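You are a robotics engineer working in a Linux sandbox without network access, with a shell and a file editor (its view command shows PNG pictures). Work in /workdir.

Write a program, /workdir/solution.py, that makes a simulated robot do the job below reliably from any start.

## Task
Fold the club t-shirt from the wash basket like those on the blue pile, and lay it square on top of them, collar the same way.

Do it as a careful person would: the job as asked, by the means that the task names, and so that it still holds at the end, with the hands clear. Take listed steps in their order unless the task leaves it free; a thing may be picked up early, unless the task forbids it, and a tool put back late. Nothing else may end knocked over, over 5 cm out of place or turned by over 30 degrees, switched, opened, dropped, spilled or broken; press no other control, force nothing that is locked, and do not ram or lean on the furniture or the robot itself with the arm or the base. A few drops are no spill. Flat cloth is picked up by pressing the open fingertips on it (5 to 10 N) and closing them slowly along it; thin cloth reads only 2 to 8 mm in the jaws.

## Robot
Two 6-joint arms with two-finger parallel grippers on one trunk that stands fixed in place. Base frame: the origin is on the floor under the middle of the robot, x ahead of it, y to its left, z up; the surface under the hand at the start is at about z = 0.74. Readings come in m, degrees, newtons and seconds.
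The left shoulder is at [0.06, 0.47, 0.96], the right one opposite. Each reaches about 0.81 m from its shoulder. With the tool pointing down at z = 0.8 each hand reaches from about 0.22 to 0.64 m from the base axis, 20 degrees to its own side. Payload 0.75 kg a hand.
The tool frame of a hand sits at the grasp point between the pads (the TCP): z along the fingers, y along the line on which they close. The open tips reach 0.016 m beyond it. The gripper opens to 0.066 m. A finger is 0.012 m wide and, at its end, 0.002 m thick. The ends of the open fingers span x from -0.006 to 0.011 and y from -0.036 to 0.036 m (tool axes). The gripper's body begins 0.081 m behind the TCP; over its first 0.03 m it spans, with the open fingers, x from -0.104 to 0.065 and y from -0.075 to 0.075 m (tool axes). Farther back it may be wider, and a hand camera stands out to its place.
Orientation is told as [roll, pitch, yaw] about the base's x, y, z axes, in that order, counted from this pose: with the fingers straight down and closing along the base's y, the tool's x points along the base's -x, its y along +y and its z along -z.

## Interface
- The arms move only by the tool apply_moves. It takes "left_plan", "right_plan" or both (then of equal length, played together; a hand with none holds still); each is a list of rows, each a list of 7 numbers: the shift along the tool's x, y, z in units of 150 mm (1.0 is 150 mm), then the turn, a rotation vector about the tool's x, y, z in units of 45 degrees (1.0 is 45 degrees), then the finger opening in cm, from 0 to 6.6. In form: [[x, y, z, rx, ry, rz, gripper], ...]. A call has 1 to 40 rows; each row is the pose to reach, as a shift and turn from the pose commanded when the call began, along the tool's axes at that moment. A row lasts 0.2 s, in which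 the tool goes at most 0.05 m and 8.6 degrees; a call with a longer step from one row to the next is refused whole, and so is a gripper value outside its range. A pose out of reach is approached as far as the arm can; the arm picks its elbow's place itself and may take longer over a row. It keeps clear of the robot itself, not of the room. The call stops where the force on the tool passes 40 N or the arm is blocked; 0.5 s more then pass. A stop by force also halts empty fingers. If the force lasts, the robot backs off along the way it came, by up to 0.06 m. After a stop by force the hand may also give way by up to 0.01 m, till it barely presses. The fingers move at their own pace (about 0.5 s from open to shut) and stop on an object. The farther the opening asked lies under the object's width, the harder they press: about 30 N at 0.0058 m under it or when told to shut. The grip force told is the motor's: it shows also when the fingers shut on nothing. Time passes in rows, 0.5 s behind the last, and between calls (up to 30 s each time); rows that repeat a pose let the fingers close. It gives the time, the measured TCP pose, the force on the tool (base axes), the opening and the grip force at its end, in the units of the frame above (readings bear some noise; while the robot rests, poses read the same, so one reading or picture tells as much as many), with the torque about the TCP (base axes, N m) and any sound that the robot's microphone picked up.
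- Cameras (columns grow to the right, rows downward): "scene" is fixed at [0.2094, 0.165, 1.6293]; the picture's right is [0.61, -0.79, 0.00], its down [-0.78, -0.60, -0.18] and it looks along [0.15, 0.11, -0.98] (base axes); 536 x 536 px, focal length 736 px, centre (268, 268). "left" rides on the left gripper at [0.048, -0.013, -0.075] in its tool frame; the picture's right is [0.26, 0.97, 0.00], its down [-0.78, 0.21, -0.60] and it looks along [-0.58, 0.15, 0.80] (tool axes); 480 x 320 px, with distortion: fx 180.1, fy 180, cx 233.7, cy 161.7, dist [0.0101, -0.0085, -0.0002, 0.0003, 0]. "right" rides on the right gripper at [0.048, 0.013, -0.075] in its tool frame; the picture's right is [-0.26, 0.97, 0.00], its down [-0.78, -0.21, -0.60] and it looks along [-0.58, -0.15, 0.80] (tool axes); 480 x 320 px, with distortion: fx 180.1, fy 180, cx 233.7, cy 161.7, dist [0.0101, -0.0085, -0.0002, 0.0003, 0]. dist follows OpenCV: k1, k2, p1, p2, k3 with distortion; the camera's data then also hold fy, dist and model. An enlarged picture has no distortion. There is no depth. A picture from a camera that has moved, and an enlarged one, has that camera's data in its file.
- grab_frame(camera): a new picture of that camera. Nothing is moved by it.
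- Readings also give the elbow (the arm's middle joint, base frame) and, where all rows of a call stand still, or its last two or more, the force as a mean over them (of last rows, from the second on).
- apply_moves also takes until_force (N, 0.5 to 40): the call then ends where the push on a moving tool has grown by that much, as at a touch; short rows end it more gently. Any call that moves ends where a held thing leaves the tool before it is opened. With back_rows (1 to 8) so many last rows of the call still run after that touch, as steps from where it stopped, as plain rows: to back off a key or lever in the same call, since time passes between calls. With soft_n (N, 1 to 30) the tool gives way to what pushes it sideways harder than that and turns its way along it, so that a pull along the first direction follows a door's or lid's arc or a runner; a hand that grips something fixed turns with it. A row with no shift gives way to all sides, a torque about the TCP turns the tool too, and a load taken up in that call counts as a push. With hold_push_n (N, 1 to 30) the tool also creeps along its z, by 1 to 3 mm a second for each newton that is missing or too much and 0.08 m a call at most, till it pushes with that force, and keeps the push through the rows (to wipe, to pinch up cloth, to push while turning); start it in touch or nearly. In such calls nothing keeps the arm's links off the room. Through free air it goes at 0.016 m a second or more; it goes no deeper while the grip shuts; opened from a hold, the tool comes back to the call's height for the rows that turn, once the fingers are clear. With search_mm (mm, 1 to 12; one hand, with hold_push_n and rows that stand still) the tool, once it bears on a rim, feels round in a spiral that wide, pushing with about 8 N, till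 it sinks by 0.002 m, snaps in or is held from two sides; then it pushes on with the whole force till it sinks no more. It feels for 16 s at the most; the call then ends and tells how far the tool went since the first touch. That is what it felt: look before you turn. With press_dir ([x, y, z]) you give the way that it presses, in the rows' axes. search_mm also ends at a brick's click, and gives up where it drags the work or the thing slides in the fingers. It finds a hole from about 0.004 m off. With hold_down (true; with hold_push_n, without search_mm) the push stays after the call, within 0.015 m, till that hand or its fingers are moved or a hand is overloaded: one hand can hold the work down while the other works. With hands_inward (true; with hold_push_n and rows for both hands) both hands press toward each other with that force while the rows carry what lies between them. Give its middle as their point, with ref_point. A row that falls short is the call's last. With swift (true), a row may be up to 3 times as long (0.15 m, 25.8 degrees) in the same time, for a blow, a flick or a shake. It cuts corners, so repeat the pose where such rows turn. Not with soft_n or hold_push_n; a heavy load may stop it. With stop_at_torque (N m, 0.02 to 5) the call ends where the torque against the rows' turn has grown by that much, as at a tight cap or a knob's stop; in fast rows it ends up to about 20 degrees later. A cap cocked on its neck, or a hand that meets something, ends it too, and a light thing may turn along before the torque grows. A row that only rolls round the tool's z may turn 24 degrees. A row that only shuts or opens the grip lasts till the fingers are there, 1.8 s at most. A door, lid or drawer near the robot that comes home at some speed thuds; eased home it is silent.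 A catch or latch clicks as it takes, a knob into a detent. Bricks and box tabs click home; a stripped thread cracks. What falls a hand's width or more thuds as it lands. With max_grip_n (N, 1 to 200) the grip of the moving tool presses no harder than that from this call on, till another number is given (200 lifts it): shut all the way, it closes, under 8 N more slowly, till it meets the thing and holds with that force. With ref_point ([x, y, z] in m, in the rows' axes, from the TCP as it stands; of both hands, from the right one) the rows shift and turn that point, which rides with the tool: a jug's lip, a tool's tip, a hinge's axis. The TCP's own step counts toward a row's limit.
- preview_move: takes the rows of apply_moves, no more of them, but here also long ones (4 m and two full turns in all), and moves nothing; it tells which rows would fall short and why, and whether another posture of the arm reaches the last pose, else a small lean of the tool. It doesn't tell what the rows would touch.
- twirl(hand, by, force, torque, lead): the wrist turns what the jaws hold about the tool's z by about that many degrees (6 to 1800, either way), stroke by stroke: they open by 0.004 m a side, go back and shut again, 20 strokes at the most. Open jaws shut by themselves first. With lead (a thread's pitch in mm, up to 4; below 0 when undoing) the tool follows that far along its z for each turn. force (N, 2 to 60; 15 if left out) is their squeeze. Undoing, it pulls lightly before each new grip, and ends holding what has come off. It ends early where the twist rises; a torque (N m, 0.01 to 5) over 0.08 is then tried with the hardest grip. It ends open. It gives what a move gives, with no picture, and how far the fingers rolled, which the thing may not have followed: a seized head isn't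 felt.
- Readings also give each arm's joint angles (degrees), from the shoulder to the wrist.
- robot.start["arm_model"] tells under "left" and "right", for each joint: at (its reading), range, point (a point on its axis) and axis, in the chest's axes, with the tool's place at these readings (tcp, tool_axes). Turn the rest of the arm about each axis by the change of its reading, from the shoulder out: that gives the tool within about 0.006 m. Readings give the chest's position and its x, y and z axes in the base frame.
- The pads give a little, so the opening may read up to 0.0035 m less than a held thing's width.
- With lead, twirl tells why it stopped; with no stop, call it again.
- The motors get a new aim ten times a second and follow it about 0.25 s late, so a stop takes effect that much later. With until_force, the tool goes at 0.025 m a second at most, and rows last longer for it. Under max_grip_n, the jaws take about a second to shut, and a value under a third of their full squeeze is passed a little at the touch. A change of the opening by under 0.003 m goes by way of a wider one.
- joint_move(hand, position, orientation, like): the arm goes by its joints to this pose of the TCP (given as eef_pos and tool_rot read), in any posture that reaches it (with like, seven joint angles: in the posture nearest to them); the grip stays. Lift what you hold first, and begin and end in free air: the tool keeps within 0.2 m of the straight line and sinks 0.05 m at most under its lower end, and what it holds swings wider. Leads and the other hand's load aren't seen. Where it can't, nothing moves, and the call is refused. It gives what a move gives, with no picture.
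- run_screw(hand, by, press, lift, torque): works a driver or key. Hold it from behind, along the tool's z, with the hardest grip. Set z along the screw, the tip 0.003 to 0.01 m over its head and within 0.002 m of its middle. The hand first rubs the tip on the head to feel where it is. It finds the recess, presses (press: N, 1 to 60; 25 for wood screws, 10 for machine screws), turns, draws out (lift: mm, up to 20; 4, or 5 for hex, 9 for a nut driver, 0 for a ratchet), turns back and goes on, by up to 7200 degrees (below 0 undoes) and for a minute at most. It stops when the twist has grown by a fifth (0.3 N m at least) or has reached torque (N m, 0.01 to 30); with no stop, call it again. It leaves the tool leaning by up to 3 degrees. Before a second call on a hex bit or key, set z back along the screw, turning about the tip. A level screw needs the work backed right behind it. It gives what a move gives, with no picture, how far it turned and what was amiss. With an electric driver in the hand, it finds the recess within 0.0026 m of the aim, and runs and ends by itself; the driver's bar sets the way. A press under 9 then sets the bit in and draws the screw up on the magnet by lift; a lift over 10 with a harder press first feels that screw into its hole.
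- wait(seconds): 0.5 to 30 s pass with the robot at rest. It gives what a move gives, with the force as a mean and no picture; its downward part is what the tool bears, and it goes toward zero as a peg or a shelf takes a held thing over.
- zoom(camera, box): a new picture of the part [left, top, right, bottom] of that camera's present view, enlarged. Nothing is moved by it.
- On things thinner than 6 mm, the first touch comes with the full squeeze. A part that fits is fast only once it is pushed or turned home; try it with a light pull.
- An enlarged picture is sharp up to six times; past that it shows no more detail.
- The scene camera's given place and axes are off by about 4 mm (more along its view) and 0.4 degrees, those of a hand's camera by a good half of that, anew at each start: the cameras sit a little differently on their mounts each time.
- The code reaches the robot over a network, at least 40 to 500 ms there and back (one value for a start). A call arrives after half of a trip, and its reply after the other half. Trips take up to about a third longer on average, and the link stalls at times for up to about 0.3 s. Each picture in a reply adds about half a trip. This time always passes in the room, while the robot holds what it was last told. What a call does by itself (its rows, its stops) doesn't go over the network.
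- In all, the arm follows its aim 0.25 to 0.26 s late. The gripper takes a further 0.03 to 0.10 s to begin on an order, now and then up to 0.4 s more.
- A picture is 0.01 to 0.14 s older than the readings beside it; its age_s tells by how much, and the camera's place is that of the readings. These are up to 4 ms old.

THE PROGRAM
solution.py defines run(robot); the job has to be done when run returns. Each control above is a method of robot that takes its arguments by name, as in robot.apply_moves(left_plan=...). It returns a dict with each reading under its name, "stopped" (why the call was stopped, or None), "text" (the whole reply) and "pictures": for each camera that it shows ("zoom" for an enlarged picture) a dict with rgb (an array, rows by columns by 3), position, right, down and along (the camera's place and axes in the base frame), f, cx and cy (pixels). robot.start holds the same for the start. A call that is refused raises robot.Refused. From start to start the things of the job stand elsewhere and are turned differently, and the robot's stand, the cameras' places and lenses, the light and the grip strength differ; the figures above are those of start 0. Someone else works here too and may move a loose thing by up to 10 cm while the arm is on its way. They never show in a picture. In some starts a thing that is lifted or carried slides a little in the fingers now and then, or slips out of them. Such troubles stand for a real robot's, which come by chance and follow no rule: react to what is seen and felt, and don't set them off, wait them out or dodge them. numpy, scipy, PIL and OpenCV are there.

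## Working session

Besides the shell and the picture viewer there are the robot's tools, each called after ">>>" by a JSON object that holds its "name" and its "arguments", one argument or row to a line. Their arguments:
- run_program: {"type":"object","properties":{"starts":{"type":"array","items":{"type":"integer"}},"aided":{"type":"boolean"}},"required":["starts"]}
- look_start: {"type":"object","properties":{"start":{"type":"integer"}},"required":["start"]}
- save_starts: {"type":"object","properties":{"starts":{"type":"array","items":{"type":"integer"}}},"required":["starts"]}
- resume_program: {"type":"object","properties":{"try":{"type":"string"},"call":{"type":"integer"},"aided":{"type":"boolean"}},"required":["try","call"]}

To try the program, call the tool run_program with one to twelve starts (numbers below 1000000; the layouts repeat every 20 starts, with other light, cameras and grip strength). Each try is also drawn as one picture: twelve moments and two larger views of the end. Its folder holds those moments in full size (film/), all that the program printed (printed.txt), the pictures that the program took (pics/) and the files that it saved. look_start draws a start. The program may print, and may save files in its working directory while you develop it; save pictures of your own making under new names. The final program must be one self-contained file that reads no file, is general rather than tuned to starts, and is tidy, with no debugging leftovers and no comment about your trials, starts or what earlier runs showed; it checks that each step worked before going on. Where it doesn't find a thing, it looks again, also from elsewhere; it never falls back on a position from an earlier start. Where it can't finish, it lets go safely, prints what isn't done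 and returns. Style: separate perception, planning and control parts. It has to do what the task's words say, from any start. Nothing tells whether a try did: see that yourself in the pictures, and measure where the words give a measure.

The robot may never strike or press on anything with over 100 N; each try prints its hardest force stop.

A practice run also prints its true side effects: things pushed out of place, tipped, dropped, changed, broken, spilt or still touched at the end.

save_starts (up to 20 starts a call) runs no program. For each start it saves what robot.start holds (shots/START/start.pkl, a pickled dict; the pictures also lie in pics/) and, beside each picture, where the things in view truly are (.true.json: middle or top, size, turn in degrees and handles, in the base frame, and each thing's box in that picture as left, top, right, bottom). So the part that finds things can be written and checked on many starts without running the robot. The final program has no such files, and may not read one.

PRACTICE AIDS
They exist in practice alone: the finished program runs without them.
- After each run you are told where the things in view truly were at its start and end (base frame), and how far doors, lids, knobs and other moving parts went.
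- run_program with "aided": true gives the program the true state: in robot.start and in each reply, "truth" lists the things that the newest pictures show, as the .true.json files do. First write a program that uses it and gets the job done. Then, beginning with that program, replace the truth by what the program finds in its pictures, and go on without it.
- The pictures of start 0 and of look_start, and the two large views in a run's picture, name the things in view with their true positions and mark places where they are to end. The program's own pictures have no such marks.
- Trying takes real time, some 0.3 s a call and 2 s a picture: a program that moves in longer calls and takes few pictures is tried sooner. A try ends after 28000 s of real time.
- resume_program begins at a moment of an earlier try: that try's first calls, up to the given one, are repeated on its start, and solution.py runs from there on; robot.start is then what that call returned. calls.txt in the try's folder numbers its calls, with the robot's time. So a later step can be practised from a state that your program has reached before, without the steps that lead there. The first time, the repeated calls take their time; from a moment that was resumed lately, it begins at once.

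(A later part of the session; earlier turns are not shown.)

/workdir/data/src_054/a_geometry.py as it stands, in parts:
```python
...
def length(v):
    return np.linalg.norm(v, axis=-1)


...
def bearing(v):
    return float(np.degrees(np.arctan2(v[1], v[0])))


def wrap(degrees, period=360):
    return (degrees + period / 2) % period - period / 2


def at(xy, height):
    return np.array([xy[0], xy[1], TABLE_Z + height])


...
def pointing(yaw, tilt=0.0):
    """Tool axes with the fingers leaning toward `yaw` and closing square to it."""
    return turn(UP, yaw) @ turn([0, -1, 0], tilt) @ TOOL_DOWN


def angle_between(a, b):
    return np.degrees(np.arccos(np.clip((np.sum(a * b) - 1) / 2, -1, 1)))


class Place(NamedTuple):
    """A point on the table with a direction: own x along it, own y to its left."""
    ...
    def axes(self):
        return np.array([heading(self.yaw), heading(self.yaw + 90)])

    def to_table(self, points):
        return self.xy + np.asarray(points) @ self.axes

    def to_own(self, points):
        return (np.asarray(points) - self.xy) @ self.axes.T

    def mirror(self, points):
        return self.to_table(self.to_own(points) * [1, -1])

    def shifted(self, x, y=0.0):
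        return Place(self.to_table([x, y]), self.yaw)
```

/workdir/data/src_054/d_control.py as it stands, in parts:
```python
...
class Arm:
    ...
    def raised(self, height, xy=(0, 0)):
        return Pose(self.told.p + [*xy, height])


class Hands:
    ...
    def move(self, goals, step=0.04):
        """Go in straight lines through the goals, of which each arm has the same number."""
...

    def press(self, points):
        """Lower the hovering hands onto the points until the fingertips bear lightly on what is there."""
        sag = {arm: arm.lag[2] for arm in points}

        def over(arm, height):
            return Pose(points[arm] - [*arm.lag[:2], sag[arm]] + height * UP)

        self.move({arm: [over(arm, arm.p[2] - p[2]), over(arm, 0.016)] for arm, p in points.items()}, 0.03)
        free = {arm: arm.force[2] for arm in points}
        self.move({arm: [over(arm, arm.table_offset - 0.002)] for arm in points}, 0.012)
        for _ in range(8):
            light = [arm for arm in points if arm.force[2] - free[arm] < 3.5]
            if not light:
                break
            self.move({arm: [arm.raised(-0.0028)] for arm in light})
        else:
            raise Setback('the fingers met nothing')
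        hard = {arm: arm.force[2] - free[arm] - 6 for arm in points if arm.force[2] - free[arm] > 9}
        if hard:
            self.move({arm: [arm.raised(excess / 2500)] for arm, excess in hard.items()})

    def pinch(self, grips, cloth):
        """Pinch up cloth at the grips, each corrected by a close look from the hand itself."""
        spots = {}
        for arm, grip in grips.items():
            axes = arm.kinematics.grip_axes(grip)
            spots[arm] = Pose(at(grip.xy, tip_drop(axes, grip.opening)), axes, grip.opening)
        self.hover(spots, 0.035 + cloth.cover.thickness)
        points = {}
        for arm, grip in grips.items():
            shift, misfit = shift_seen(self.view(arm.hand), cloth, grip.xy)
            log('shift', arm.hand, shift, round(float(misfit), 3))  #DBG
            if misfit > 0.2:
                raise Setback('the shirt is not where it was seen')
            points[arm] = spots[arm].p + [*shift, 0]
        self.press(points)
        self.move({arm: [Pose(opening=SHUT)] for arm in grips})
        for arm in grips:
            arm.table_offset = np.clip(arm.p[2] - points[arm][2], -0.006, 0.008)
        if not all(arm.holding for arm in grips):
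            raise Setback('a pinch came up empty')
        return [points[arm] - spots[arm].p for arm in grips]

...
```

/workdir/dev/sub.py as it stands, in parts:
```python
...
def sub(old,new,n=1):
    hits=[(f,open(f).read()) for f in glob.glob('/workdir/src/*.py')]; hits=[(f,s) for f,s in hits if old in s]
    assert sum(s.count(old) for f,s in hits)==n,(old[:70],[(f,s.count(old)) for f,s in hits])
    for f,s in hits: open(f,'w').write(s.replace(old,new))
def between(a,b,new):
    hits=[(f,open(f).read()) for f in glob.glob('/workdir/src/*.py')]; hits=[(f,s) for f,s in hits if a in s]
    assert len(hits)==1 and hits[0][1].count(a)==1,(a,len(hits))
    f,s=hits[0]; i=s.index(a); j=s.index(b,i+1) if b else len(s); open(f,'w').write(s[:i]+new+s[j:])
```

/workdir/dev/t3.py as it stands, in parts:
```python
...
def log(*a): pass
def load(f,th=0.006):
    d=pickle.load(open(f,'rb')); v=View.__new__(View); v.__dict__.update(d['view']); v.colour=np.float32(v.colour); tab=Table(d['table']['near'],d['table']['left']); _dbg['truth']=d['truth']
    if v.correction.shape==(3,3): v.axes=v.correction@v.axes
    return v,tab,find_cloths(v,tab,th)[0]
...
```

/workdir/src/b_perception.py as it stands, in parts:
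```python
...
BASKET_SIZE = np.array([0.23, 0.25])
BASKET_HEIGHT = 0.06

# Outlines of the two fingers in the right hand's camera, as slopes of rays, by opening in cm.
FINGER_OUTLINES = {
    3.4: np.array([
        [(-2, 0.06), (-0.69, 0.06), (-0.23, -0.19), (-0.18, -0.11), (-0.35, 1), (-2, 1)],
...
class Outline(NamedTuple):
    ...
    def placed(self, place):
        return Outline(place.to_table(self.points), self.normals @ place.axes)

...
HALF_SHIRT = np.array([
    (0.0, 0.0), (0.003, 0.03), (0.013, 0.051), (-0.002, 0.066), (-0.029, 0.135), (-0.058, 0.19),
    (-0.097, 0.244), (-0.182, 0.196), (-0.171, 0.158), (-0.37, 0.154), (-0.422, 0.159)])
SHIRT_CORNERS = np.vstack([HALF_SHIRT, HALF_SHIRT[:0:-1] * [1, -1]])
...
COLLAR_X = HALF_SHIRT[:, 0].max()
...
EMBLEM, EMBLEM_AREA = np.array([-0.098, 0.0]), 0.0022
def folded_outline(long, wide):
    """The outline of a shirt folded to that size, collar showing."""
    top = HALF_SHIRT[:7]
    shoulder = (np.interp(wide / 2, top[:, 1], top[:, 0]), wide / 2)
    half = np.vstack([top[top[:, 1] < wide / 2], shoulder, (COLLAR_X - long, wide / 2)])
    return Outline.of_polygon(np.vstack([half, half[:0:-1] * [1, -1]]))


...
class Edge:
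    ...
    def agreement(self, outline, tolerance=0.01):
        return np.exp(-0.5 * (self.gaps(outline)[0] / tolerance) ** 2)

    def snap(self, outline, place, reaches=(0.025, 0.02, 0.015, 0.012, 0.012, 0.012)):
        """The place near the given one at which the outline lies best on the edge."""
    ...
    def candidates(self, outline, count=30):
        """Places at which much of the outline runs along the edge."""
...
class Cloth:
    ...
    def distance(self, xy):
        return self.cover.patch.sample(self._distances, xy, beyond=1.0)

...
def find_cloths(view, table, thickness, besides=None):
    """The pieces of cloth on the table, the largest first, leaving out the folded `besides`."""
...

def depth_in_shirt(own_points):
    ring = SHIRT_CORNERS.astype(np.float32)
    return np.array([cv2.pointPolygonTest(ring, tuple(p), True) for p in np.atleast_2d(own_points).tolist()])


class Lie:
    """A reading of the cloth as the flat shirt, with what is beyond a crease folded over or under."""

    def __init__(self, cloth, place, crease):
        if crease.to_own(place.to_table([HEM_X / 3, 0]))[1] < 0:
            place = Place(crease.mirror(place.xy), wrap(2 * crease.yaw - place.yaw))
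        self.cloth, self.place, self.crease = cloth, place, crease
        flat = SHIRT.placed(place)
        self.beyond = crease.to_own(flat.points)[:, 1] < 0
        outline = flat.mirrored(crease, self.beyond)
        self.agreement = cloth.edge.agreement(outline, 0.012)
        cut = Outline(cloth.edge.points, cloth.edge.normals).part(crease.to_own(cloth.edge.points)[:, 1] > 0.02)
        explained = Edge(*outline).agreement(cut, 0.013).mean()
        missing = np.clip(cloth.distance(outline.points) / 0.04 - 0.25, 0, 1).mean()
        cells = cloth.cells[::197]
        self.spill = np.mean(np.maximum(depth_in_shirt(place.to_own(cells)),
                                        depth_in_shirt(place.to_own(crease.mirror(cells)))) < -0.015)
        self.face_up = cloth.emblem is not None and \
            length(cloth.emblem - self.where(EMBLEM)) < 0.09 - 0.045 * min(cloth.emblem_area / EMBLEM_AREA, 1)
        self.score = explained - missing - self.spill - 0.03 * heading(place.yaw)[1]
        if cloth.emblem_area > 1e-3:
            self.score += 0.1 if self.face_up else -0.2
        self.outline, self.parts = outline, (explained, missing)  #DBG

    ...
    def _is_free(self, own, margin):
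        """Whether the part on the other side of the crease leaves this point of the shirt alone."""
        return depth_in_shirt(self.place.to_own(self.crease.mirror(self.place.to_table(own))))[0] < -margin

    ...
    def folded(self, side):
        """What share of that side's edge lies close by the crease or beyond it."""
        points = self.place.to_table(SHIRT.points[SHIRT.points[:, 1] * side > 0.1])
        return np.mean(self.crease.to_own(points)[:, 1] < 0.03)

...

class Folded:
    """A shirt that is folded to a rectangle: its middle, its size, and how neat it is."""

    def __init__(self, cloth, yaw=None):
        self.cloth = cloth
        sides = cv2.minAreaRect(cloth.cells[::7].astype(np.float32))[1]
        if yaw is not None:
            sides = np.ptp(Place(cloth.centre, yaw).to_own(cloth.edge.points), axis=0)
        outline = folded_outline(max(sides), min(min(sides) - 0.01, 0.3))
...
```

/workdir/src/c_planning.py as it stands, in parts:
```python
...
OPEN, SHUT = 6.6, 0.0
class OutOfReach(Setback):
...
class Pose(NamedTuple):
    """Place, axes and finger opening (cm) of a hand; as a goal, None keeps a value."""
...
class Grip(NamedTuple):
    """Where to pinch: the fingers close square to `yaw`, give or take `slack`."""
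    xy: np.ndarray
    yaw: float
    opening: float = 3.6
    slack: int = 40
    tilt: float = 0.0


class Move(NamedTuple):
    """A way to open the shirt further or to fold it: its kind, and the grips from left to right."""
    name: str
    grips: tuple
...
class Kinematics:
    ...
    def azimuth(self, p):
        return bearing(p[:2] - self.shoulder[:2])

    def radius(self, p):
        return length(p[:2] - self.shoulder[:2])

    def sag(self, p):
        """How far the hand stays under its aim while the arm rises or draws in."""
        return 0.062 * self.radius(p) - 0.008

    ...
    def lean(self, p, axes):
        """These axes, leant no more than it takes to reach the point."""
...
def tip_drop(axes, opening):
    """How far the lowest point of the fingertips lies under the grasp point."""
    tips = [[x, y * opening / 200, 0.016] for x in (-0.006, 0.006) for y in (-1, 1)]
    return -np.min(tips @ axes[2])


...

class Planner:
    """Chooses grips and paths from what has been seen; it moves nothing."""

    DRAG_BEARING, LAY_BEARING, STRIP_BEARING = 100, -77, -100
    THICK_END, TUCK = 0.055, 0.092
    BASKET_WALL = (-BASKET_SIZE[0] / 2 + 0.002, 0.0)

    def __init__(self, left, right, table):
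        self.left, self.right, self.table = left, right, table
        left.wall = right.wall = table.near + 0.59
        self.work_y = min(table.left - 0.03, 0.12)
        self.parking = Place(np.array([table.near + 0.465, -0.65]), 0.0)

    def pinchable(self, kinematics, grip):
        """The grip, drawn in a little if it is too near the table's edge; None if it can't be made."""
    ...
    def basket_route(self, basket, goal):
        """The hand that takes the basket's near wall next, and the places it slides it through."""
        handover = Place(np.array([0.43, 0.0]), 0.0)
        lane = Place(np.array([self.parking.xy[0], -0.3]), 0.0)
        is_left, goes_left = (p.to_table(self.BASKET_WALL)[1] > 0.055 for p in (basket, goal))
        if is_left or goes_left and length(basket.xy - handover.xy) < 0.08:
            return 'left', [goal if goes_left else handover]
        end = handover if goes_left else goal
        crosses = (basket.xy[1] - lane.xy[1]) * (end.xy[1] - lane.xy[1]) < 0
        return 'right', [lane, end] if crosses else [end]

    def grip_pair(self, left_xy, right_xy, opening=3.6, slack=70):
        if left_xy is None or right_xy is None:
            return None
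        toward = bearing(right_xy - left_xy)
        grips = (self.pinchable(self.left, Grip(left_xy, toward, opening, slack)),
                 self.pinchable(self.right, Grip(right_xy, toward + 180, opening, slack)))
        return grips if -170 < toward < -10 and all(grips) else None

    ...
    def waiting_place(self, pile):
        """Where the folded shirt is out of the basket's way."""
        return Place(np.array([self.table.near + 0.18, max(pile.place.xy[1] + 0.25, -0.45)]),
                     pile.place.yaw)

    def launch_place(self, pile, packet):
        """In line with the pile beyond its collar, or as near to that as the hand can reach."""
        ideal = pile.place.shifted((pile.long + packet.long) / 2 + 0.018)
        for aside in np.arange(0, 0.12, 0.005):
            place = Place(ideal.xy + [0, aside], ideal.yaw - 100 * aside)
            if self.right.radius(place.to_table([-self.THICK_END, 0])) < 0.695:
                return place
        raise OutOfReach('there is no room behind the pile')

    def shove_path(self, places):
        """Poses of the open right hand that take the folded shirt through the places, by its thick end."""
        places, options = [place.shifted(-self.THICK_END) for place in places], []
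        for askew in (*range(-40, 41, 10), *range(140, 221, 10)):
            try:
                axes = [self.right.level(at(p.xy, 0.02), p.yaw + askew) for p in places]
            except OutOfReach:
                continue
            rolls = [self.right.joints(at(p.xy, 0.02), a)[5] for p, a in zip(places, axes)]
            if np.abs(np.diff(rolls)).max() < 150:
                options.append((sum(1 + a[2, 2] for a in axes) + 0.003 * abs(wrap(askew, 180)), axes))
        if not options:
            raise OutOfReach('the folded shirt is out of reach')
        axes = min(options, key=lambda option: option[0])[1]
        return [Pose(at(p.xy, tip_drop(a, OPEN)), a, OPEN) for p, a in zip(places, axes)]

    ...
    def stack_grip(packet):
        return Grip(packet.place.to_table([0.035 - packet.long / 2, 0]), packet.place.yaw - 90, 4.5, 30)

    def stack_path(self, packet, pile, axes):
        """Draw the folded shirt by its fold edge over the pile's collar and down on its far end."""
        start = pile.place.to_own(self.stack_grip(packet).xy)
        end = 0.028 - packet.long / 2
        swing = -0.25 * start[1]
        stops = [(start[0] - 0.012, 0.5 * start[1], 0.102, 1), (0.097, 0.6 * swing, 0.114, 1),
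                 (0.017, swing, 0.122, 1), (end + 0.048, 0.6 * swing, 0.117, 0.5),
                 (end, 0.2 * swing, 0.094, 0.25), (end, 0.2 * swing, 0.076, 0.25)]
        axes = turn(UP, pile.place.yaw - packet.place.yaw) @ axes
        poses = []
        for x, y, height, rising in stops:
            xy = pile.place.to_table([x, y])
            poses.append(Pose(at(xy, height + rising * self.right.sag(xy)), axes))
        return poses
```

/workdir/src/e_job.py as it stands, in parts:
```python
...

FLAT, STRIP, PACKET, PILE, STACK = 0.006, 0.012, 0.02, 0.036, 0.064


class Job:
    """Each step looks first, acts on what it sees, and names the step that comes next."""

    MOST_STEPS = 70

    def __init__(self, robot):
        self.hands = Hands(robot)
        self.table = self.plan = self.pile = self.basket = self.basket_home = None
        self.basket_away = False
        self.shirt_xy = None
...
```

View /tmp/b.png

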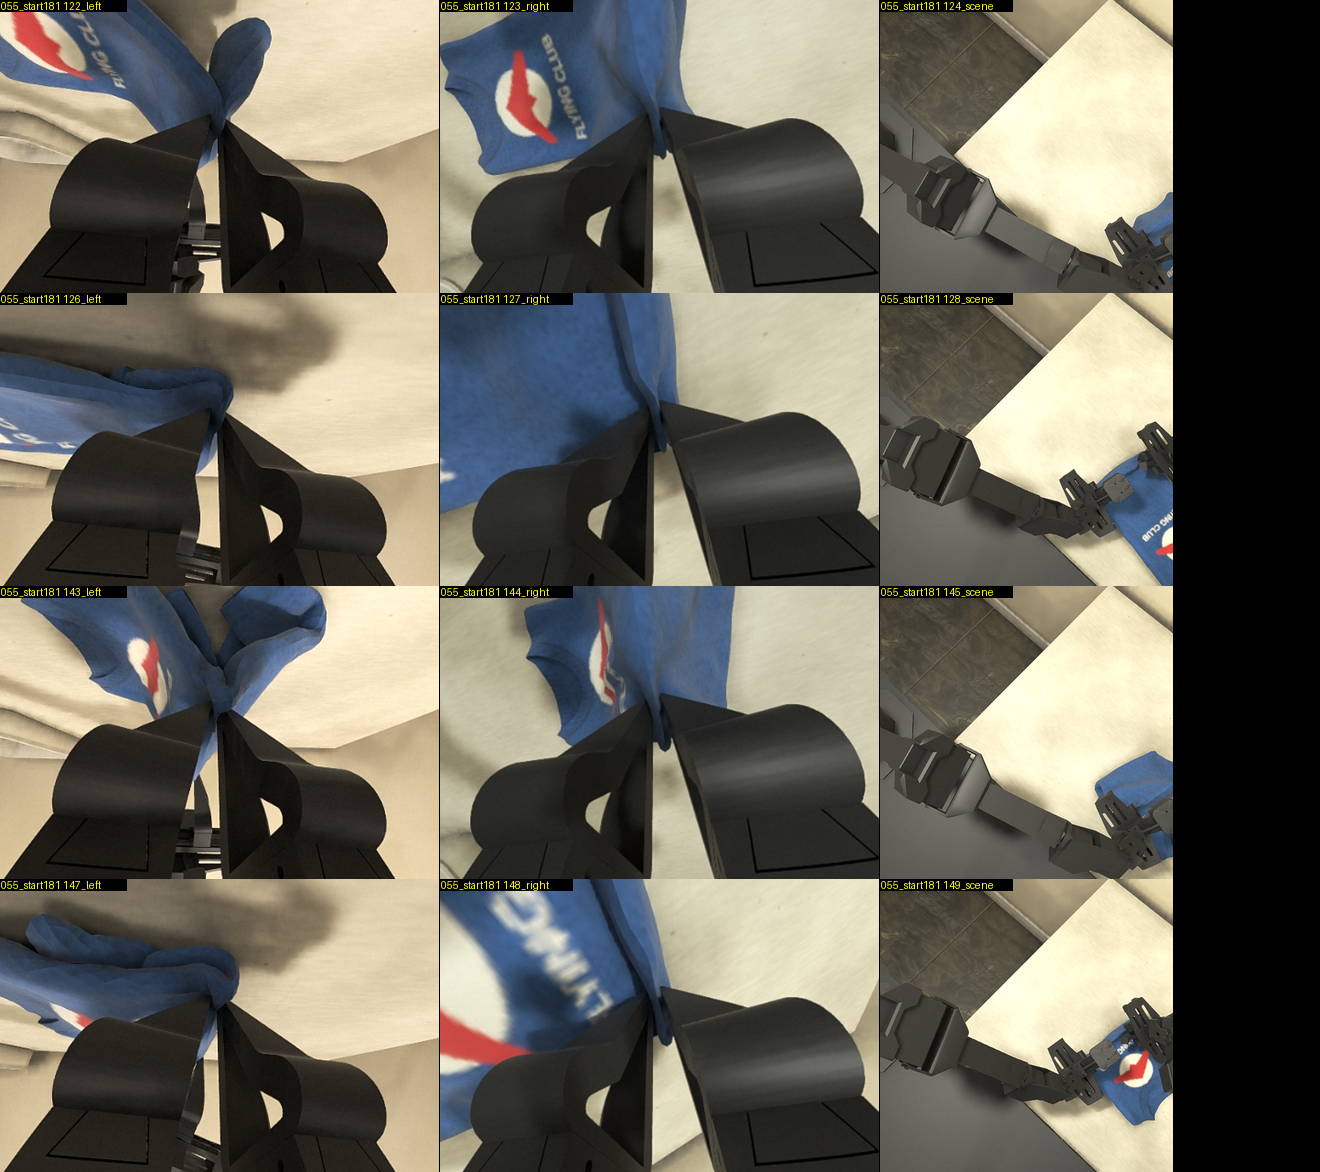

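```bash
cd /workdir
cat dev/sub.py; tail -5 dev/mock2.py; cat dev/t5.py dev/sum.py; sed -n '/STEP launch/,$p' runs/054_start182/log.txt | cut -c1-130 | grep -v register; python3 - <<'E'
import pickle
print(pickle.load(open('/workdir/runs/055_start181/d015_packet.pkl','rb'))['truth'])
E
```

```text
import glob
def sub(old,new,n=1):
    hits=[(f,open(f).read()) for f in glob.glob('/workdir/src/*.py')]; hits=[(f,s) for f,s in hits if old in s]
    assert sum(s.count(old) for f,s in hits)==n,(old[:70],[(f,s.count(old)) for f,s in hits])
    for f,s in hits: open(f,'w').write(s.replace(old,new))
def between(a,b,new):
    hits=[(f,open(f).read()) for f in glob.glob('/workdir/src/*.py')]; hits=[(f,s) for f,s in hits if a in s]
    assert len(hits)==1 and hits[0][1].count(a)==1,(a,len(hits))
    f,s=hits[0]; i=s.index(a); j=s.index(b,i+1) if b else len(s); open(f,'w').write(s[:i]+new+s[j:])
for n in sys.argv[1:]:
    d = f'/tmp/mock{n}'; os.makedirs(d, exist_ok=True); os.chdir(d); [os.remove(f) for f in glob.glob('*')]
    m = Mock(int(n))
    try: runpy.run_path('/workdir/solution.py')['run'](m); print(n, 'state', m.k, 'time', round(m.t), 'basket', (m.basket.xy - m.home.xy).round(3))
    except Exception: print(n, traceback.format_exc()[-900:])
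"""t5.py out thickness files: folded things drawn in own axes with a cm grid"""
import sys
sys.argv,args=sys.argv[:1],sys.argv[1:]
__name__='x'; exec(open('/workdir/dev/t3.py').read())
ims=[]
for f in args[2:]:
    kind=f.split('_')[-1][:-4]; th=dict(strip=.012,packet=.02,top=.064,pile=.036)[kind]
    v,tab,c=load(f,th)
    if kind!='top' and _dbg['truth']: c=min(find_cloths(v,tab,th),key=lambda c:length(c.centre-_dbg['truth']['centre'][:2]))
    s=Folded(c,-107 if kind=='strip' else 0 if kind=='top' else None)
    P=Patch((-0.45 if kind=='strip' else -0.27,-0.13),(0.07,0.13),0.0012); own=P.xy; P.xy=s.neck.to_table(own)
    col,seen=v.top(P,th); im=np.ascontiguousarray((235*np.clip(col,0,1.08)**0.8).astype(np.uint8)[::-1,::-1])
    px=lambda o:(int(round(im.shape[1]-1-(o[1]-P.low[1])/P.cell)),int(round(im.shape[0]-1-(o[0]-P.low[0])/P.cell)))
    for p in s.ring: cv2.circle(im,px(s.neck.to_own(p)),0,(255,0,0),-1)
    t=_dbg['truth']
    if t:
        for n,p in zip(('H0','H1','S2','S3','N'),t['own_corners']+[t['neck']]):
            q=px(s.neck.to_own(p[:2])); cv2.circle(im,q,2,(0,0,0),-1); cv2.putText(im,n,(q[0]+3,q[1]-2),0,.36,(0,0,0),1)
    em='none' if s.emblem is None else f'{s.emblem[0]*1000:.0f},{s.emblem[1]*1000:.0f}'
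    for k,tx in enumerate((f.replace('runs/','').replace('_start',' ')[:12]+(f" z{t['top_z']}" if t else ''),f'L{s.long*1000:.0f} W{s.wide*1000:.0f} b{s.bulge*1000:.0f} d{s.dent*1000:.0f} em{em}',getattr(s,'note',''))): cv2.putText(im,tx,(2,12+13*k),0,.42,(0,0,0),1)
    ims.append(im)
n=int(args[1]); H=max(i.shape[0] for i in ims); ims=[np.pad(i,((0,H-i.shape[0]),(0,0),(0,0))) for i in ims]
while len(ims)%n: ims.append(ims[0]*0)
cv2.imwrite(args[0],np.vstack([np.hstack(ims[i:i+n]) for i in range(0,len(ims),n)])[...,::-1])
import sys,re,glob
for d in sorted(glob.glob(f'/workdir/runs/{sys.argv[1]}_*')):
    out=[]; gaps={}
    def flush():
        if gaps and out: out[-1]+='('+' '.join(f'{h}{g}' for h,g in gaps.items())+')'
        gaps.clear()
    for l in open(d+'/log.txt'):
        w=l.split()
        if l.startswith('LIE'): flush(); out.append(f"{w[1]} {w[3].split('=')[0]} A{re.search(r' A 0([.0-9]+)',l)[1]}")
        elif l.startswith('STEP'):
            flush()
            if w[1] not in ('spread','survey','park_basket','return_basket'): out.append(f'{w[1]}@{float(w[3]):.0f}')
            step=w[1]
        elif l.startswith('SETBACK'): flush(); out.append('!!'+l[8:60].strip())
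        elif l.startswith('END'): flush(); out.append(l.strip())
        elif l.startswith('NOTE'): flush(); out.append(l[5:].strip())
        elif l.startswith('FOLDED') and 'pile' not in l: flush(); out.append(re.sub(r'\s+',' ',l.split('TRUE')[0].split('|',2)[2].replace('|',' ').replace('0.','.')).strip())
        m=re.match(r'\s+[\d.]+ ([lr]) .* gap ([\d.]+)',l)
        if m and float(m[2])<15 and out and 'basket' not in step: gaps.setdefault(m[1],m[2])
    flush(); print('==',d.split('start')[1],' | '.join(out))
STEP launch at 235.0
  238.1 r [ 0.282 -0.604  1.466] e[ 4  0 -3] F[ 0 -1  1] tilt 65 gap 65.4 q[-32 -13  32   2  98 162] t2
FOLDED |pile [ 0.429 -0.884] 0.6|L 0.224 W 0.178 b 0.002 d 0.011|em [0.    0.001] 
  241.1 r [ 0.309 -0.4    1.466] e[ 6  0 -3] F[-1  1 -4] tilt 65 gap 65.4 q[ 15 -12  30   0  98 163] t1
FOLDED |packet [ 0.383 -0.461] 0.9|L 0.222 W 0.230 b 0.036 d 0.017|em [-0.001 -0.03 ] TRUE [[0.316, -0.376, 0.741], [0.319, -0.508
  245.2 r [ 0.328 -0.461  0.876] e[3 3 1] F[0 1 1] tilt 0 gap 65.4 q[  2  -4 133   0  51  31] t2
  246.5 r [ 0.328 -0.461  0.806] e[3 2 1] F[ 1 -1  0] tilt 0 gap 65.4 q[  2   7 137   0  36  30] t1
  247.8 r [ 0.325 -0.463  0.784] e[3 2 1] F[1 0 1] tilt 0 gap 65.4 q[  2  11 138   1  31  30] t2
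  249.1 r [ 0.325 -0.464  0.768] e[3 2 0] F[1 1 1] tilt 0 gap 65.4 q[  2  14 139   1  27  29] t6
  250.2 r [ 0.325 -0.464  0.765] e[3 2 0] F[1 0 4] tilt 0 gap 65.4 q[  1  15 139   1  26  29] t7
  251.3 r [ 0.325 -0.464  0.762] e[4 1 1] F[0 0 8] tilt 0 gap 65.6 q[  1  15 139   1  26  29] t8
  257.4 r [ 0.612 -0.884  0.763] e[13 12  6] F[-2  4 10] tilt 38 gap 65.6 q[-37  63  50  12  29 -17] t42
  259.1 r [ 0.602 -0.895  0.873] e[ -3   8 -36] F[ 0  0 -1] tilt 38 gap 65.4 q[-40  56  50  10  41 -16] t10
STEP launch at 259.1
  262.1 r [ 0.284 -0.6    1.466] e[ 4 -6 -4] F[ 1  0 -4] tilt 65 gap 65.4 q[-32 -13  32   2  97 162] t2
FOLDED |pile [ 0.424 -0.895] 1.0|L 0.224 W 0.178 b 0.002 d 0.011|em [0.    0.001] 
FOLDED |packet [ 0.68  -0.876] 7.0|L 0.215 W 0.229 b 0.039 d 0.016|em [ 0.006 -0.027] TRUE [[0.606, -0.795, 0.741], [0.623, -0.926
  268.1 r [ 0.625 -0.882  0.876] e[ 3  4 -8] F[0 1 1] tilt 42 gap 65.4 q[-36  54  50   4  36  -6] t2
  269.4 r [ 0.625 -0.882  0.806] e[ 2  6 -8] F[0 0 0] tilt 42 gap 65.4 q[-36  60  52   6  28  -8] t1
  270.7 r [ 0.623 -0.888  0.793] e[ -1   9 -15] F[-2  3  1] tilt 42 gap 65.4 q[-37  62  52   7  27  -9] t2
  272.0 r [ 0.626 -0.891  0.777] e[ 3  8 -7] F[-4  4  4] tilt 42 gap 65.4 q[-37  64  49   7  27  -9] t7
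  273.1 r [ 0.608 -0.901  0.778] e[ 9 12 -8] F[-2  3  4] tilt 38 gap 65.8 q[-37  64  47   0  31   1] t7
  274.9 r [ 0.601 -0.905  0.888] e[ -2   7 -37] F[0 1 0] tilt 38 gap 65.4 q[-38  56  46   0  43   1] t11
STEP launch at 274.9
  277.6 r [ 0.282 -0.604  1.466] e[  5 -10  -5] F[-1  0 -2] tilt 65 gap 65.4 q[-35 -13  33   3  96 162] t2
FOLDED |pile [ 0.424 -0.895] 1.0|L 0.223 W 0.178 b 0.002 d 0.011|em [0.    0.001] 
FOLDED |packet [ 0.671 -0.887] 11.7|L 0.217 W 0.229 b 0.040 d 0.015|em [ 0.004 -0.027] TRUE [[0.59, -0.811, 0.741], [0.618, -0.941
SETBACK the folded shirt is out of reach
STEP launch at 277.6
FOLDED |pile [ 0.424 -0.895] 0.9|L 0.224 W 0.178 b 0.002 d 0.011|em [-0.     0.001] 
  283.3 r [ 0.283 -0.601  1.466] e[ 4 -6 -5] F[ 1  1 -1] tilt 65 gap 65.4 q[-32 -13  32   2  97 162] t1
FOLDED |packet [ 0.67  -0.887] 12.6|L 0.216 W 0.230 b 0.039 d 0.016|em [ 0.005 -0.028] TRUE [[0.59, -0.811, 0.741], [0.618, -0.941
SETBACK the folded shirt is out of reach
STEP launch at 283.3
  285.9 r [ 0.282 -0.604  1.466] e[ 6 -3 -4] F[ 1  0 -1] tilt 65 gap 65.4 q[-33 -13  32   2  97 162] t1
FOLDED |pile [ 0.424 -0.896] 0.9|L 0.224 W 0.178 b 0.003 d 0.011|em [0.    0.001] 
  288.5 r [ 0.283 -0.601  1.466] e[ 4 -5 -4] F[0 0 0] tilt 65 gap 65.4 q[-32 -13  32   1  97 162] t1
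FOLDED |packet [ 0.67  -0.887] 11.9|L 0.217 W 0.229 b 0.040 d 0.015|em [ 0.004 -0.027] TRUE [[0.59, -0.811, 0.741], [0.618, -0.941
SETBACK the folded shirt is out of reach
STEP launch at 288.5
  291.1 r [ 0.282 -0.604  1.466] e[ 6 -3 -3] F[0 0 1] tilt 65 gap 65.4 q[-32 -13  32   2  97 163] t1
FOLDED |pile [ 0.424 -0.896] 1.0|L 0.224 W 0.178 b 0.003 d 0.011|em [0.    0.001] 
  293.9 r [ 0.283 -0.601  1.466] e[ 4 -4 -4] F[0 1 1] tilt 65 gap 65.4 q[-31 -13  32   0  97 163] t1
FOLDED |packet [ 0.67  -0.887] 12.4|L 0.216 W 0.230 b 0.039 d 0.016|em [ 0.005 -0.028] TRUE [[0.59, -0.811, 0.741], [0.618, -0.941
STEP stack at 293.9
FOLDED |packet [ 0.671 -0.887] 11.9|L 0.217 W 0.230 b 0.040 d 0.015|em [ 0.004 -0.027] TRUE [[0.59, -0.811, 0.741], [0.618, -0.941
  299.9 r [ 0.599 -0.902  0.881] e[ 3  8 -9] F[0 0 1] tilt 42 gap 44.5 q[-35  52  53 -19  38  30] t2
  301.2 r [ 0.599 -0.902  0.811] e[ 4  7 -9] F[ 1 -2  1] tilt 42 gap 44.5 q[-35  58  54 -24  30  35] t1
shift right [ 0.004 -0.   ] 0.062
  303.3 r [ 0.599 -0.909  0.78 ] e[  1   8 -13] F[-4  2  3] tilt 42 gap 44.5 q[-35  63  52 -24  28  35] t3
  304.6 r [ 0.602 -0.91   0.765] e[6 4 1] F[-4  2  8] tilt 42 gap 44.3 q[-35  65  49 -25  28  36] t7
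  310.6 r [ 0.602 -0.91   0.765] e[ 7  5 -1] F[-2  1  6] tilt 42 gap 5.8 q[-35  65  49 -25  28  36] t37
  314.1 r [ 0.348 -0.896  0.822] e[ 6  3 -3] F[1 0 1] tilt 33 gap 5.3 q[-53  28 106 -23  15  31] t26
  316.6 r [ 0.348 -0.896  0.942] e[  1   6 -23] F[ 0  1 -1] tilt 33 gap 54.7 q[-53  17 100 -10  33  17] t16
STEP check at 316.6
  319.3 r [ 0.282 -0.604  1.466] e[ 6 -7 -7] F[-2  0 -2] tilt 65 gap 65.8 q[-33 -14  34   2  96 162] t3
FOLDED |top [ 0.426 -0.894] 7.9|L 0.213 W 0.209 b 0.014 d 0.053|em [-0.003 -0.024] TRUE [[0.516, -0.803, 0.795], [0.531, -0.934, 0
END 319.3
{'name': 'blue club t-shirt', 'centre': [0.332, -0.408, 0.754], 'corners': [[0.443, -0.501, 0.742], [0.455, -0.327, 0.753], [0.249, -0.32, 0.757], [0.245, -0.491, 0.761]], 'top_z': 0.778, 'own_corners': [[0.405, -0.399, 0.744], [0.346, -0.477, 0.756], [0.392, -0.354, 0.76], [0.371, -0.469, 0.742]], 'lies_open': 0.27, 'neck': [0.457, -0.401, 0.742]}
```

```bash
cd /workdir/dev && cat > /tmp/e1.py <<'E'
from sub import *
between('class Folded:', None, '''def find_emblem(cover, near):
    """The place of the whole emblem that is nearest to `near`, facing about the same way."""
    labels, count = ndimage.label(cover.red)
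    blots = [cover.patch.xy[labels == k + 1] for k in range(count)]
    blots = [cells for cells in blots if len(cells) * cover.patch.cell ** 2 > 0.55 * EMBLEM_AREA]
    cells = min(blots, key=lambda cells: length(cells.mean(0) - near.xy), default=None)
    if cells is None or length(cells.mean(0) - near.xy) > 0.125:
        return None
    narrow_way = np.linalg.eigh(np.cov(cells.T))[1][:, 0]
    return Place(cells.mean(0), near.yaw + wrap(bearing(narrow_way) - near.yaw, 180))


class Folded:
    """A shirt that is folded to a rectangle: its middle, its size, and how neat it is."""

    def __init__(self, cloth, yaw=None):
        self.cloth, self.thickness = cloth, cloth.cover.thickness
        sides = cv2.minAreaRect(cloth.cells[::7].astype(np.float32))[1]
        if yaw is not None:
            sides = np.ptp(Place(cloth.centre, yaw).to_own(cloth.edge.points), axis=0)
        outline = folded_outline(max(sides), min(sides) - 0.01)
        places = [p for p in cloth.edge.candidates(outline) if yaw is None or abs(wrap(p.yaw - yaw)) < 45]
        self._measure(max(places, key=lambda p: cloth.edge.agreement(outline.placed(p)).mean(),
                          default=Place(cloth.centre, yaw)))
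        for _ in range(2):
            self._measure(cloth.edge.snap(self.outline, self.neck, reaches=(0.03,) * 4))
        self._judge()

    @property
    def neck(self):
        return self.place.shifted(self.long / 2 - COLLAR_X)

    @property
    def outline(self):
        return folded_outline(self.long, self.wide)

    def _measure(self, place):
        points = place.to_own(self.cloth.edge.points)
        normals = self.cloth.edge.normals @ place.axes.T

        def side(direction):
            facing = normals @ direction
            return np.median(points[facing >= min(0.85, facing.max())] @ direction)

        top, bottom = points[:, 0].max(), -side([-1, 0])
        left, right = side([0, 1]), -side([0, -1])
        self.long, self.wide = max(top - bottom, 0.1), max(left - right, 0.05)
        self.place = place.shifted((top + bottom) / 2, (left + right) / 2)

    def _judge(self):
        cover, points = self.cloth.cover, self.neck.to_own(self.cloth.edge.points)
        depths = depth_in(self.outline.points, points[points[:, 0] < -0.025])
        self.bulge, self.dent = -depths.min(initial=0), depths.max(initial=0)
        furrows = cover.patch.xy[cover.furrows()]
        from_neck = length(furrows - self.neck.xy)
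        on_show = self.holds(furrows, -0.018) & (from_neck > 0.06) & (from_neck < 0.22)
        self.wrinkled = on_show.sum() * cover.patch.cell ** 2
        emblem = find_emblem(cover, self.neck.shifted(*EMBLEM))
        self.emblem = emblem and Place(self.neck.to_own(emblem.xy), emblem.yaw - self.place.yaw)

    def holds(self, xy, margin=0.0):
        half = np.array([self.long, self.wide]) / 2 + margin
        return (np.abs(self.place.to_own(xy)) <= half).all(-1)

    def follow(self, view, table):
        """Find the shirt again near its place, where it may touch another, if it has kept its shape."""
        cloths = find_cloths(view, table, self.thickness)
        emblem = cloths and find_emblem(cloths[0].cover, self.neck.shifted(*self.emblem.xy))
        if not emblem:
            return False
        cloth = min(cloths, key=lambda cloth: cloth.distance(emblem.xy))
        neck = Place(emblem.xy, emblem.yaw - self.emblem.yaw).shifted(*-self.emblem.xy)
        guess = neck  #DBG
        neck = cloth.edge.snap(self.outline, neck, reaches=(0.01,) * 4)
        log('follow', neck.shifted(COLLAR_X - self.long / 2), guess.to_own(neck.xy), round(neck.yaw - guess.yaw, 1), cloth.edge.agreement(self.outline.placed(neck)).mean().round(2))  #DBG
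        if cloth.edge.agreement(self.outline.placed(neck)).mean() < 0.45:
            return False
        self.cloth, self.place = cloth, neck.shifted(COLLAR_X - self.long / 2)
        return True
''')
between('def depth_in_shirt(own_points):', 'class Lie:', '')
sub('''def angle_between(a, b):''', '''def depth_in(corners, points):
    """How far inside the polygon each point lies; negative outside it."""
    ring = np.float32(corners)
    return np.array([cv2.pointPolygonTest(ring, tuple(p), True) for p in np.atleast_2d(points).tolist()])


def angle_between(a, b):''')
sub('''np.maximum(depth_in_shirt(place.to_own(cells)),
                                        depth_in_shirt(place.to_own(crease.mirror(cells)))) < -0.015)''','''np.max(depths, axis=0) < -0.015)''')
sub('''        self.spill = np.mean(''','''        depths = [depth_in(SHIRT_CORNERS, place.to_own(xy)) for xy in (cells, crease.mirror(cells))]
        self.spill = np.mean(''')
sub('''        return depth_in_shirt(self.place.to_own(self.crease.mirror(self.place.to_table(own))))[0] < -margin''','''        opposite = self.place.to_own(self.crease.mirror(self.place.to_table(own)))
        return depth_in(SHIRT_CORNERS, opposite)[0] < -margin''')
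sub('''    top = HALF_SHIRT[:7]
''','''    top, wide = HALF_SHIRT[:7], min(wide, 0.3)
''')

# planning
sub('''    """Where to pinch: the fingers close square to `yaw`, give or take `slack`."""''','''    """Where and how to pinch: the fingers close square to `yaw`, give or take `slack`.

    They press with `force` on cloth that lies `height` over the table, and should gather `bulk`.
    """''')
sub('''    tilt: float = 0.0

''','''    tilt: float = 0.0
    force: float = 6.0
    height: float = 0.0
    bulk: float = 0.0

''')
sub('''class Planner:
    """Chooses''','''def flaws(folded, pile):
    """What is amiss with a folded shirt, each as a share of what can be let pass."""
    if folded.emblem is None:
        return {'emblem not on top': np.inf}
    along, aside = np.abs(folded.emblem.xy - EMBLEM)
    found = {'wrong width': abs(folded.wide - pile.wide) / 0.017,
             'collar off the middle': aside / 0.016,
             'collar off the end': along / 0.02,
             'askew': abs(folded.emblem.yaw) / 7,
             'wrinkled': folded.wrinkled / 2e-4,
             'sticking out': folded.bulge / 0.013}
    if folded.long < Planner.SHORTEST_STRIP:
        found.update({'wrong length': abs(folded.long - pile.long) / 0.018, 'not square': folded.dent / 0.016})
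    return found


class Planner:
    """Chooses''')
sub('''    THICK_END, TUCK = 0.055, 0.092
''','''    TUCK, SHORTEST_STRIP = 0.092, 0.29
    THICK_END = np.array([-0.055, 0.02])
''')
between('''        handover = Place(np.array([0.43''','''    def grip_pair''','''        handover = Place(np.array([0.46, 0.0]), 0.0)
        is_left, goes_left = (p.to_table(self.BASKET_WALL)[1] > 0.055 for p in (basket, goal))
        if is_left or goes_left and length(basket.xy - handover.xy) < 0.08:
            return 'left', [goal if goes_left else handover]
        end = handover if goes_left else goal
        lane = [Place(np.array(xy), 0.0) for xy in ((self.parking.xy[0] - 0.09, -0.11), (self.parking.xy[0], -0.25))
                if (basket.xy[1] - xy[1]) * (end.xy[1] - xy[1]) < -0.03]
        return 'right', sorted(lane, key=lambda place: abs(place.xy[1] - basket.xy[1])) + [end]

''')
sub('''        return Place(np.array([self.table.near + 0.18, max(pile.place.xy[1] + 0.25, -0.45)]),
                     pile.place.yaw)''','''        xy = max(self.table.near + 0.135, 0.36), max(pile.place.xy[1] + 0.245, -0.5)
        return Place(np.array(xy), pile.place.yaw)''')
between('''    def launch_place(self''','''    def shove_path''','''    def launch_place(self, packet, pile):
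        """In line with the pile beyond its collar, or as near to that as the hand can reach."""
        ideal = pile.place.shifted((pile.long + packet.long) / 2 + 0.022)
        for aside in np.arange(0, 0.12, 0.005):
            place = Place(ideal.xy + [0, aside], ideal.yaw - 100 * aside)
            if self.right.radius(place.to_table(self.THICK_END)) < 0.695:
                return place
        raise OutOfReach('there is no room behind the pile')

    def launch_route(self, packet, pile, slack):
        """The places through which the folded shirt is slid up to the pile; none if it is near enough."""
        goal = self.launch_place(packet, pile)
        ahead, aside = np.abs(goal.to_own(packet.place.xy))
        if self.right.radius(packet.place.to_table(self.THICK_END)) > 0.68:
            slack += 1
        if max(ahead / 0.025, aside / 0.015, abs(packet.place.yaw - goal.yaw) / 5) < slack:
            return []
        corner = [Place(np.array([goal.xy[0], packet.place.xy[1]]), goal.yaw)] if aside > 0.1 else []
        return [packet.place, *corner, goal]

''')
sub('''[place.shifted(-self.THICK_END) for place in places]''','''[place.shifted(*self.THICK_END) for place in places]''')
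sub('''        return Grip(packet.place.to_table([0.035 - packet.long / 2, 0]), packet.place.yaw - 90, 4.5, 30)''','''        xy = packet.place.to_table([0.035 - packet.long / 2, 0])
        return Grip(xy, packet.place.yaw - 90, 4.5, 30, force=11.0, bulk=0.0063)''')
sub('''            poses.append(Pose(at(xy, height + rising * self.right.sag(xy)), axes))
        return poses
''','''            poses.append(Pose(at(xy, height + rising * self.right.sag(xy)), axes))
        return poses

    def retrieving_grip(self, loose, pile):
        """Where to pinch the shirt that lies on the pile, or with the part `loose` beside it."""
        cells = [] if loose is None else loose.cells[~pile.holds(loose.cells, 0.055)][::25]
        for xy in sorted(cells, key=lambda xy: length(xy - loose.centre)):
            grip = Grip(xy, self.right.azimuth(xy), 4.5)
            if self.right.radius(xy) < 0.7 and self.pinchable(self.right, grip):
                return grip
        return Grip(pile.place.xy, self.right.azimuth(pile.place.xy), 4.5, height=PILE + 0.012)

    def retrieving_path(self, pile):
        """Lift the shirt free of the pile and heap it up out of the basket's way."""
        xy = self.waiting_place(pile).xy
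        return [Pose(p, self.right.lean(p, pointing(self.right.azimuth(p))))
                for p in (at(xy, 0.5), at(xy, 0.3), at(xy + [-0.03, 0.04], 0.05))]
''')
sub('''FLAT, STRIP, PACKET, PILE, STACK = 0.006, 0.012, 0.02, 0.036, 0.064


class Job''','''
class Job''')
sub('''BASKET_HEIGHT = 0.06
''','''BASKET_HEIGHT = 0.06

# How high the top of the cloth lies: spread, folded in thirds, folded in half, the pile, and the shirt on it.
FLAT, STRIP, PACKET, PILE, STACK = 0.006, 0.012, 0.02, 0.036, 0.058
''')

# control
sub('''    def press(self, points):
        """Lower the hovering hands onto the points until the fingertips bear lightly on what is there."""''','''    def press(self, points, force=6.0):
        """Lower the hovering hands onto the points until the fingertips bear on what is there."""''')
sub('''arm.force[2] - free[arm] < 3.5]''','''arm.force[2] - free[arm] < force - 2.5]''')
sub('''        hard = {arm: arm.force[2] - free[arm] - 6 for arm in points if arm.force[2] - free[arm] > 9}
        if hard:
            self.move({arm: [arm.raised(excess / 2500)] for arm, excess in hard.items()})''','''        excess = {arm: arm.force[2] - free[arm] - force for arm in points}
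        if max(excess.values()) > 3:
            self.move({arm: [arm.raised(excess[arm] / 2500)] for arm in points if excess[arm] > 3})''')
sub('''at(grip.xy, tip_drop(axes, grip.opening))''','''at(grip.xy, grip.height + tip_drop(axes, grip.opening))''')
sub('''        self.press(points)
        self.move({arm: [Pose(opening=SHUT)] for arm in grips})
        for arm in grips:
''','''        self.press(points, max(grip.force for grip in grips.values()))
        self.move({arm: [Pose(opening=SHUT)] for arm in grips})
        for arm, grip in grips.items():
            if arm.holding and arm.gap < grip.bulk:
                self.move({arm: [Pose(opening=grip.opening + 0.6), arm.raised(-0.0015), Pose(opening=SHUT)]})
''')
E
PYTHONPATH=. python3 /tmp/e1.py; cat t3.py | head -30
```

```text
"""t3.py out cols files... : read_lie + plan on stored views"""
import sys,glob,time,pickle
from multiprocessing import Pool
for f in ('a_geometry','b_perception','c_planning'): exec(open(f'/workdir/src/{f}.py').read())
exec(open('/workdir/src/z_debug.py').read().replace('@STOP@','[]').replace('@CLOCK@','0').replace('@RESUME@','None'))
cv2.setNumThreads(1)
def log(*a): pass
def load(f,th=0.006):
    d=pickle.load(open(f,'rb')); v=View.__new__(View); v.__dict__.update(d['view']); v.colour=np.float32(v.colour); tab=Table(d['table']['near'],d['table']['left']); _dbg['truth']=d['truth']
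    if v.correction.shape==(3,3): v.axes=v.correction@v.axes
    return v,tab,find_cloths(v,tab,th)[0]
def one(f):
    v,tab,c=load(f); t0=time.time(); l=read_lie(c); t=time.time()-t0
    plan=Planner(Kinematics('left'),Kinematics('right'),tab); act=''; marks=[]
    if True:
        mv=plan.spreading_moves(l,False)[0]; act=mv.name+str(mv.way); marks=[g.xy for g in mv.grips]
    P=Patch(c.centre.round(2)-[0.24,0.32],c.centre.round(2)+[0.2399,0.3199],0.0025)
    im=draw(v,P,None,[l.outline.points[::2]],marks,f"{f.split('/')[-1][:-8]} {l.score:.2f}={l.parts[0]:.2f}-{l.parts[1]:.2f} A{c.area:.3f}|{act} up{int(l.face_up)}"); label_truth(im,P)
    return im
if __name__=='__main__':
    n=int(sys.argv[2]); ims=Pool(2).map(one,sys.argv[3:])
    while len(ims)%n: ims.append(ims[0]*0)
    cv2.imwrite(sys.argv[1],np.vstack([np.hstack(ims[i:i+n]) for i in range(0,len(ims),n)])[...,::-1])
```

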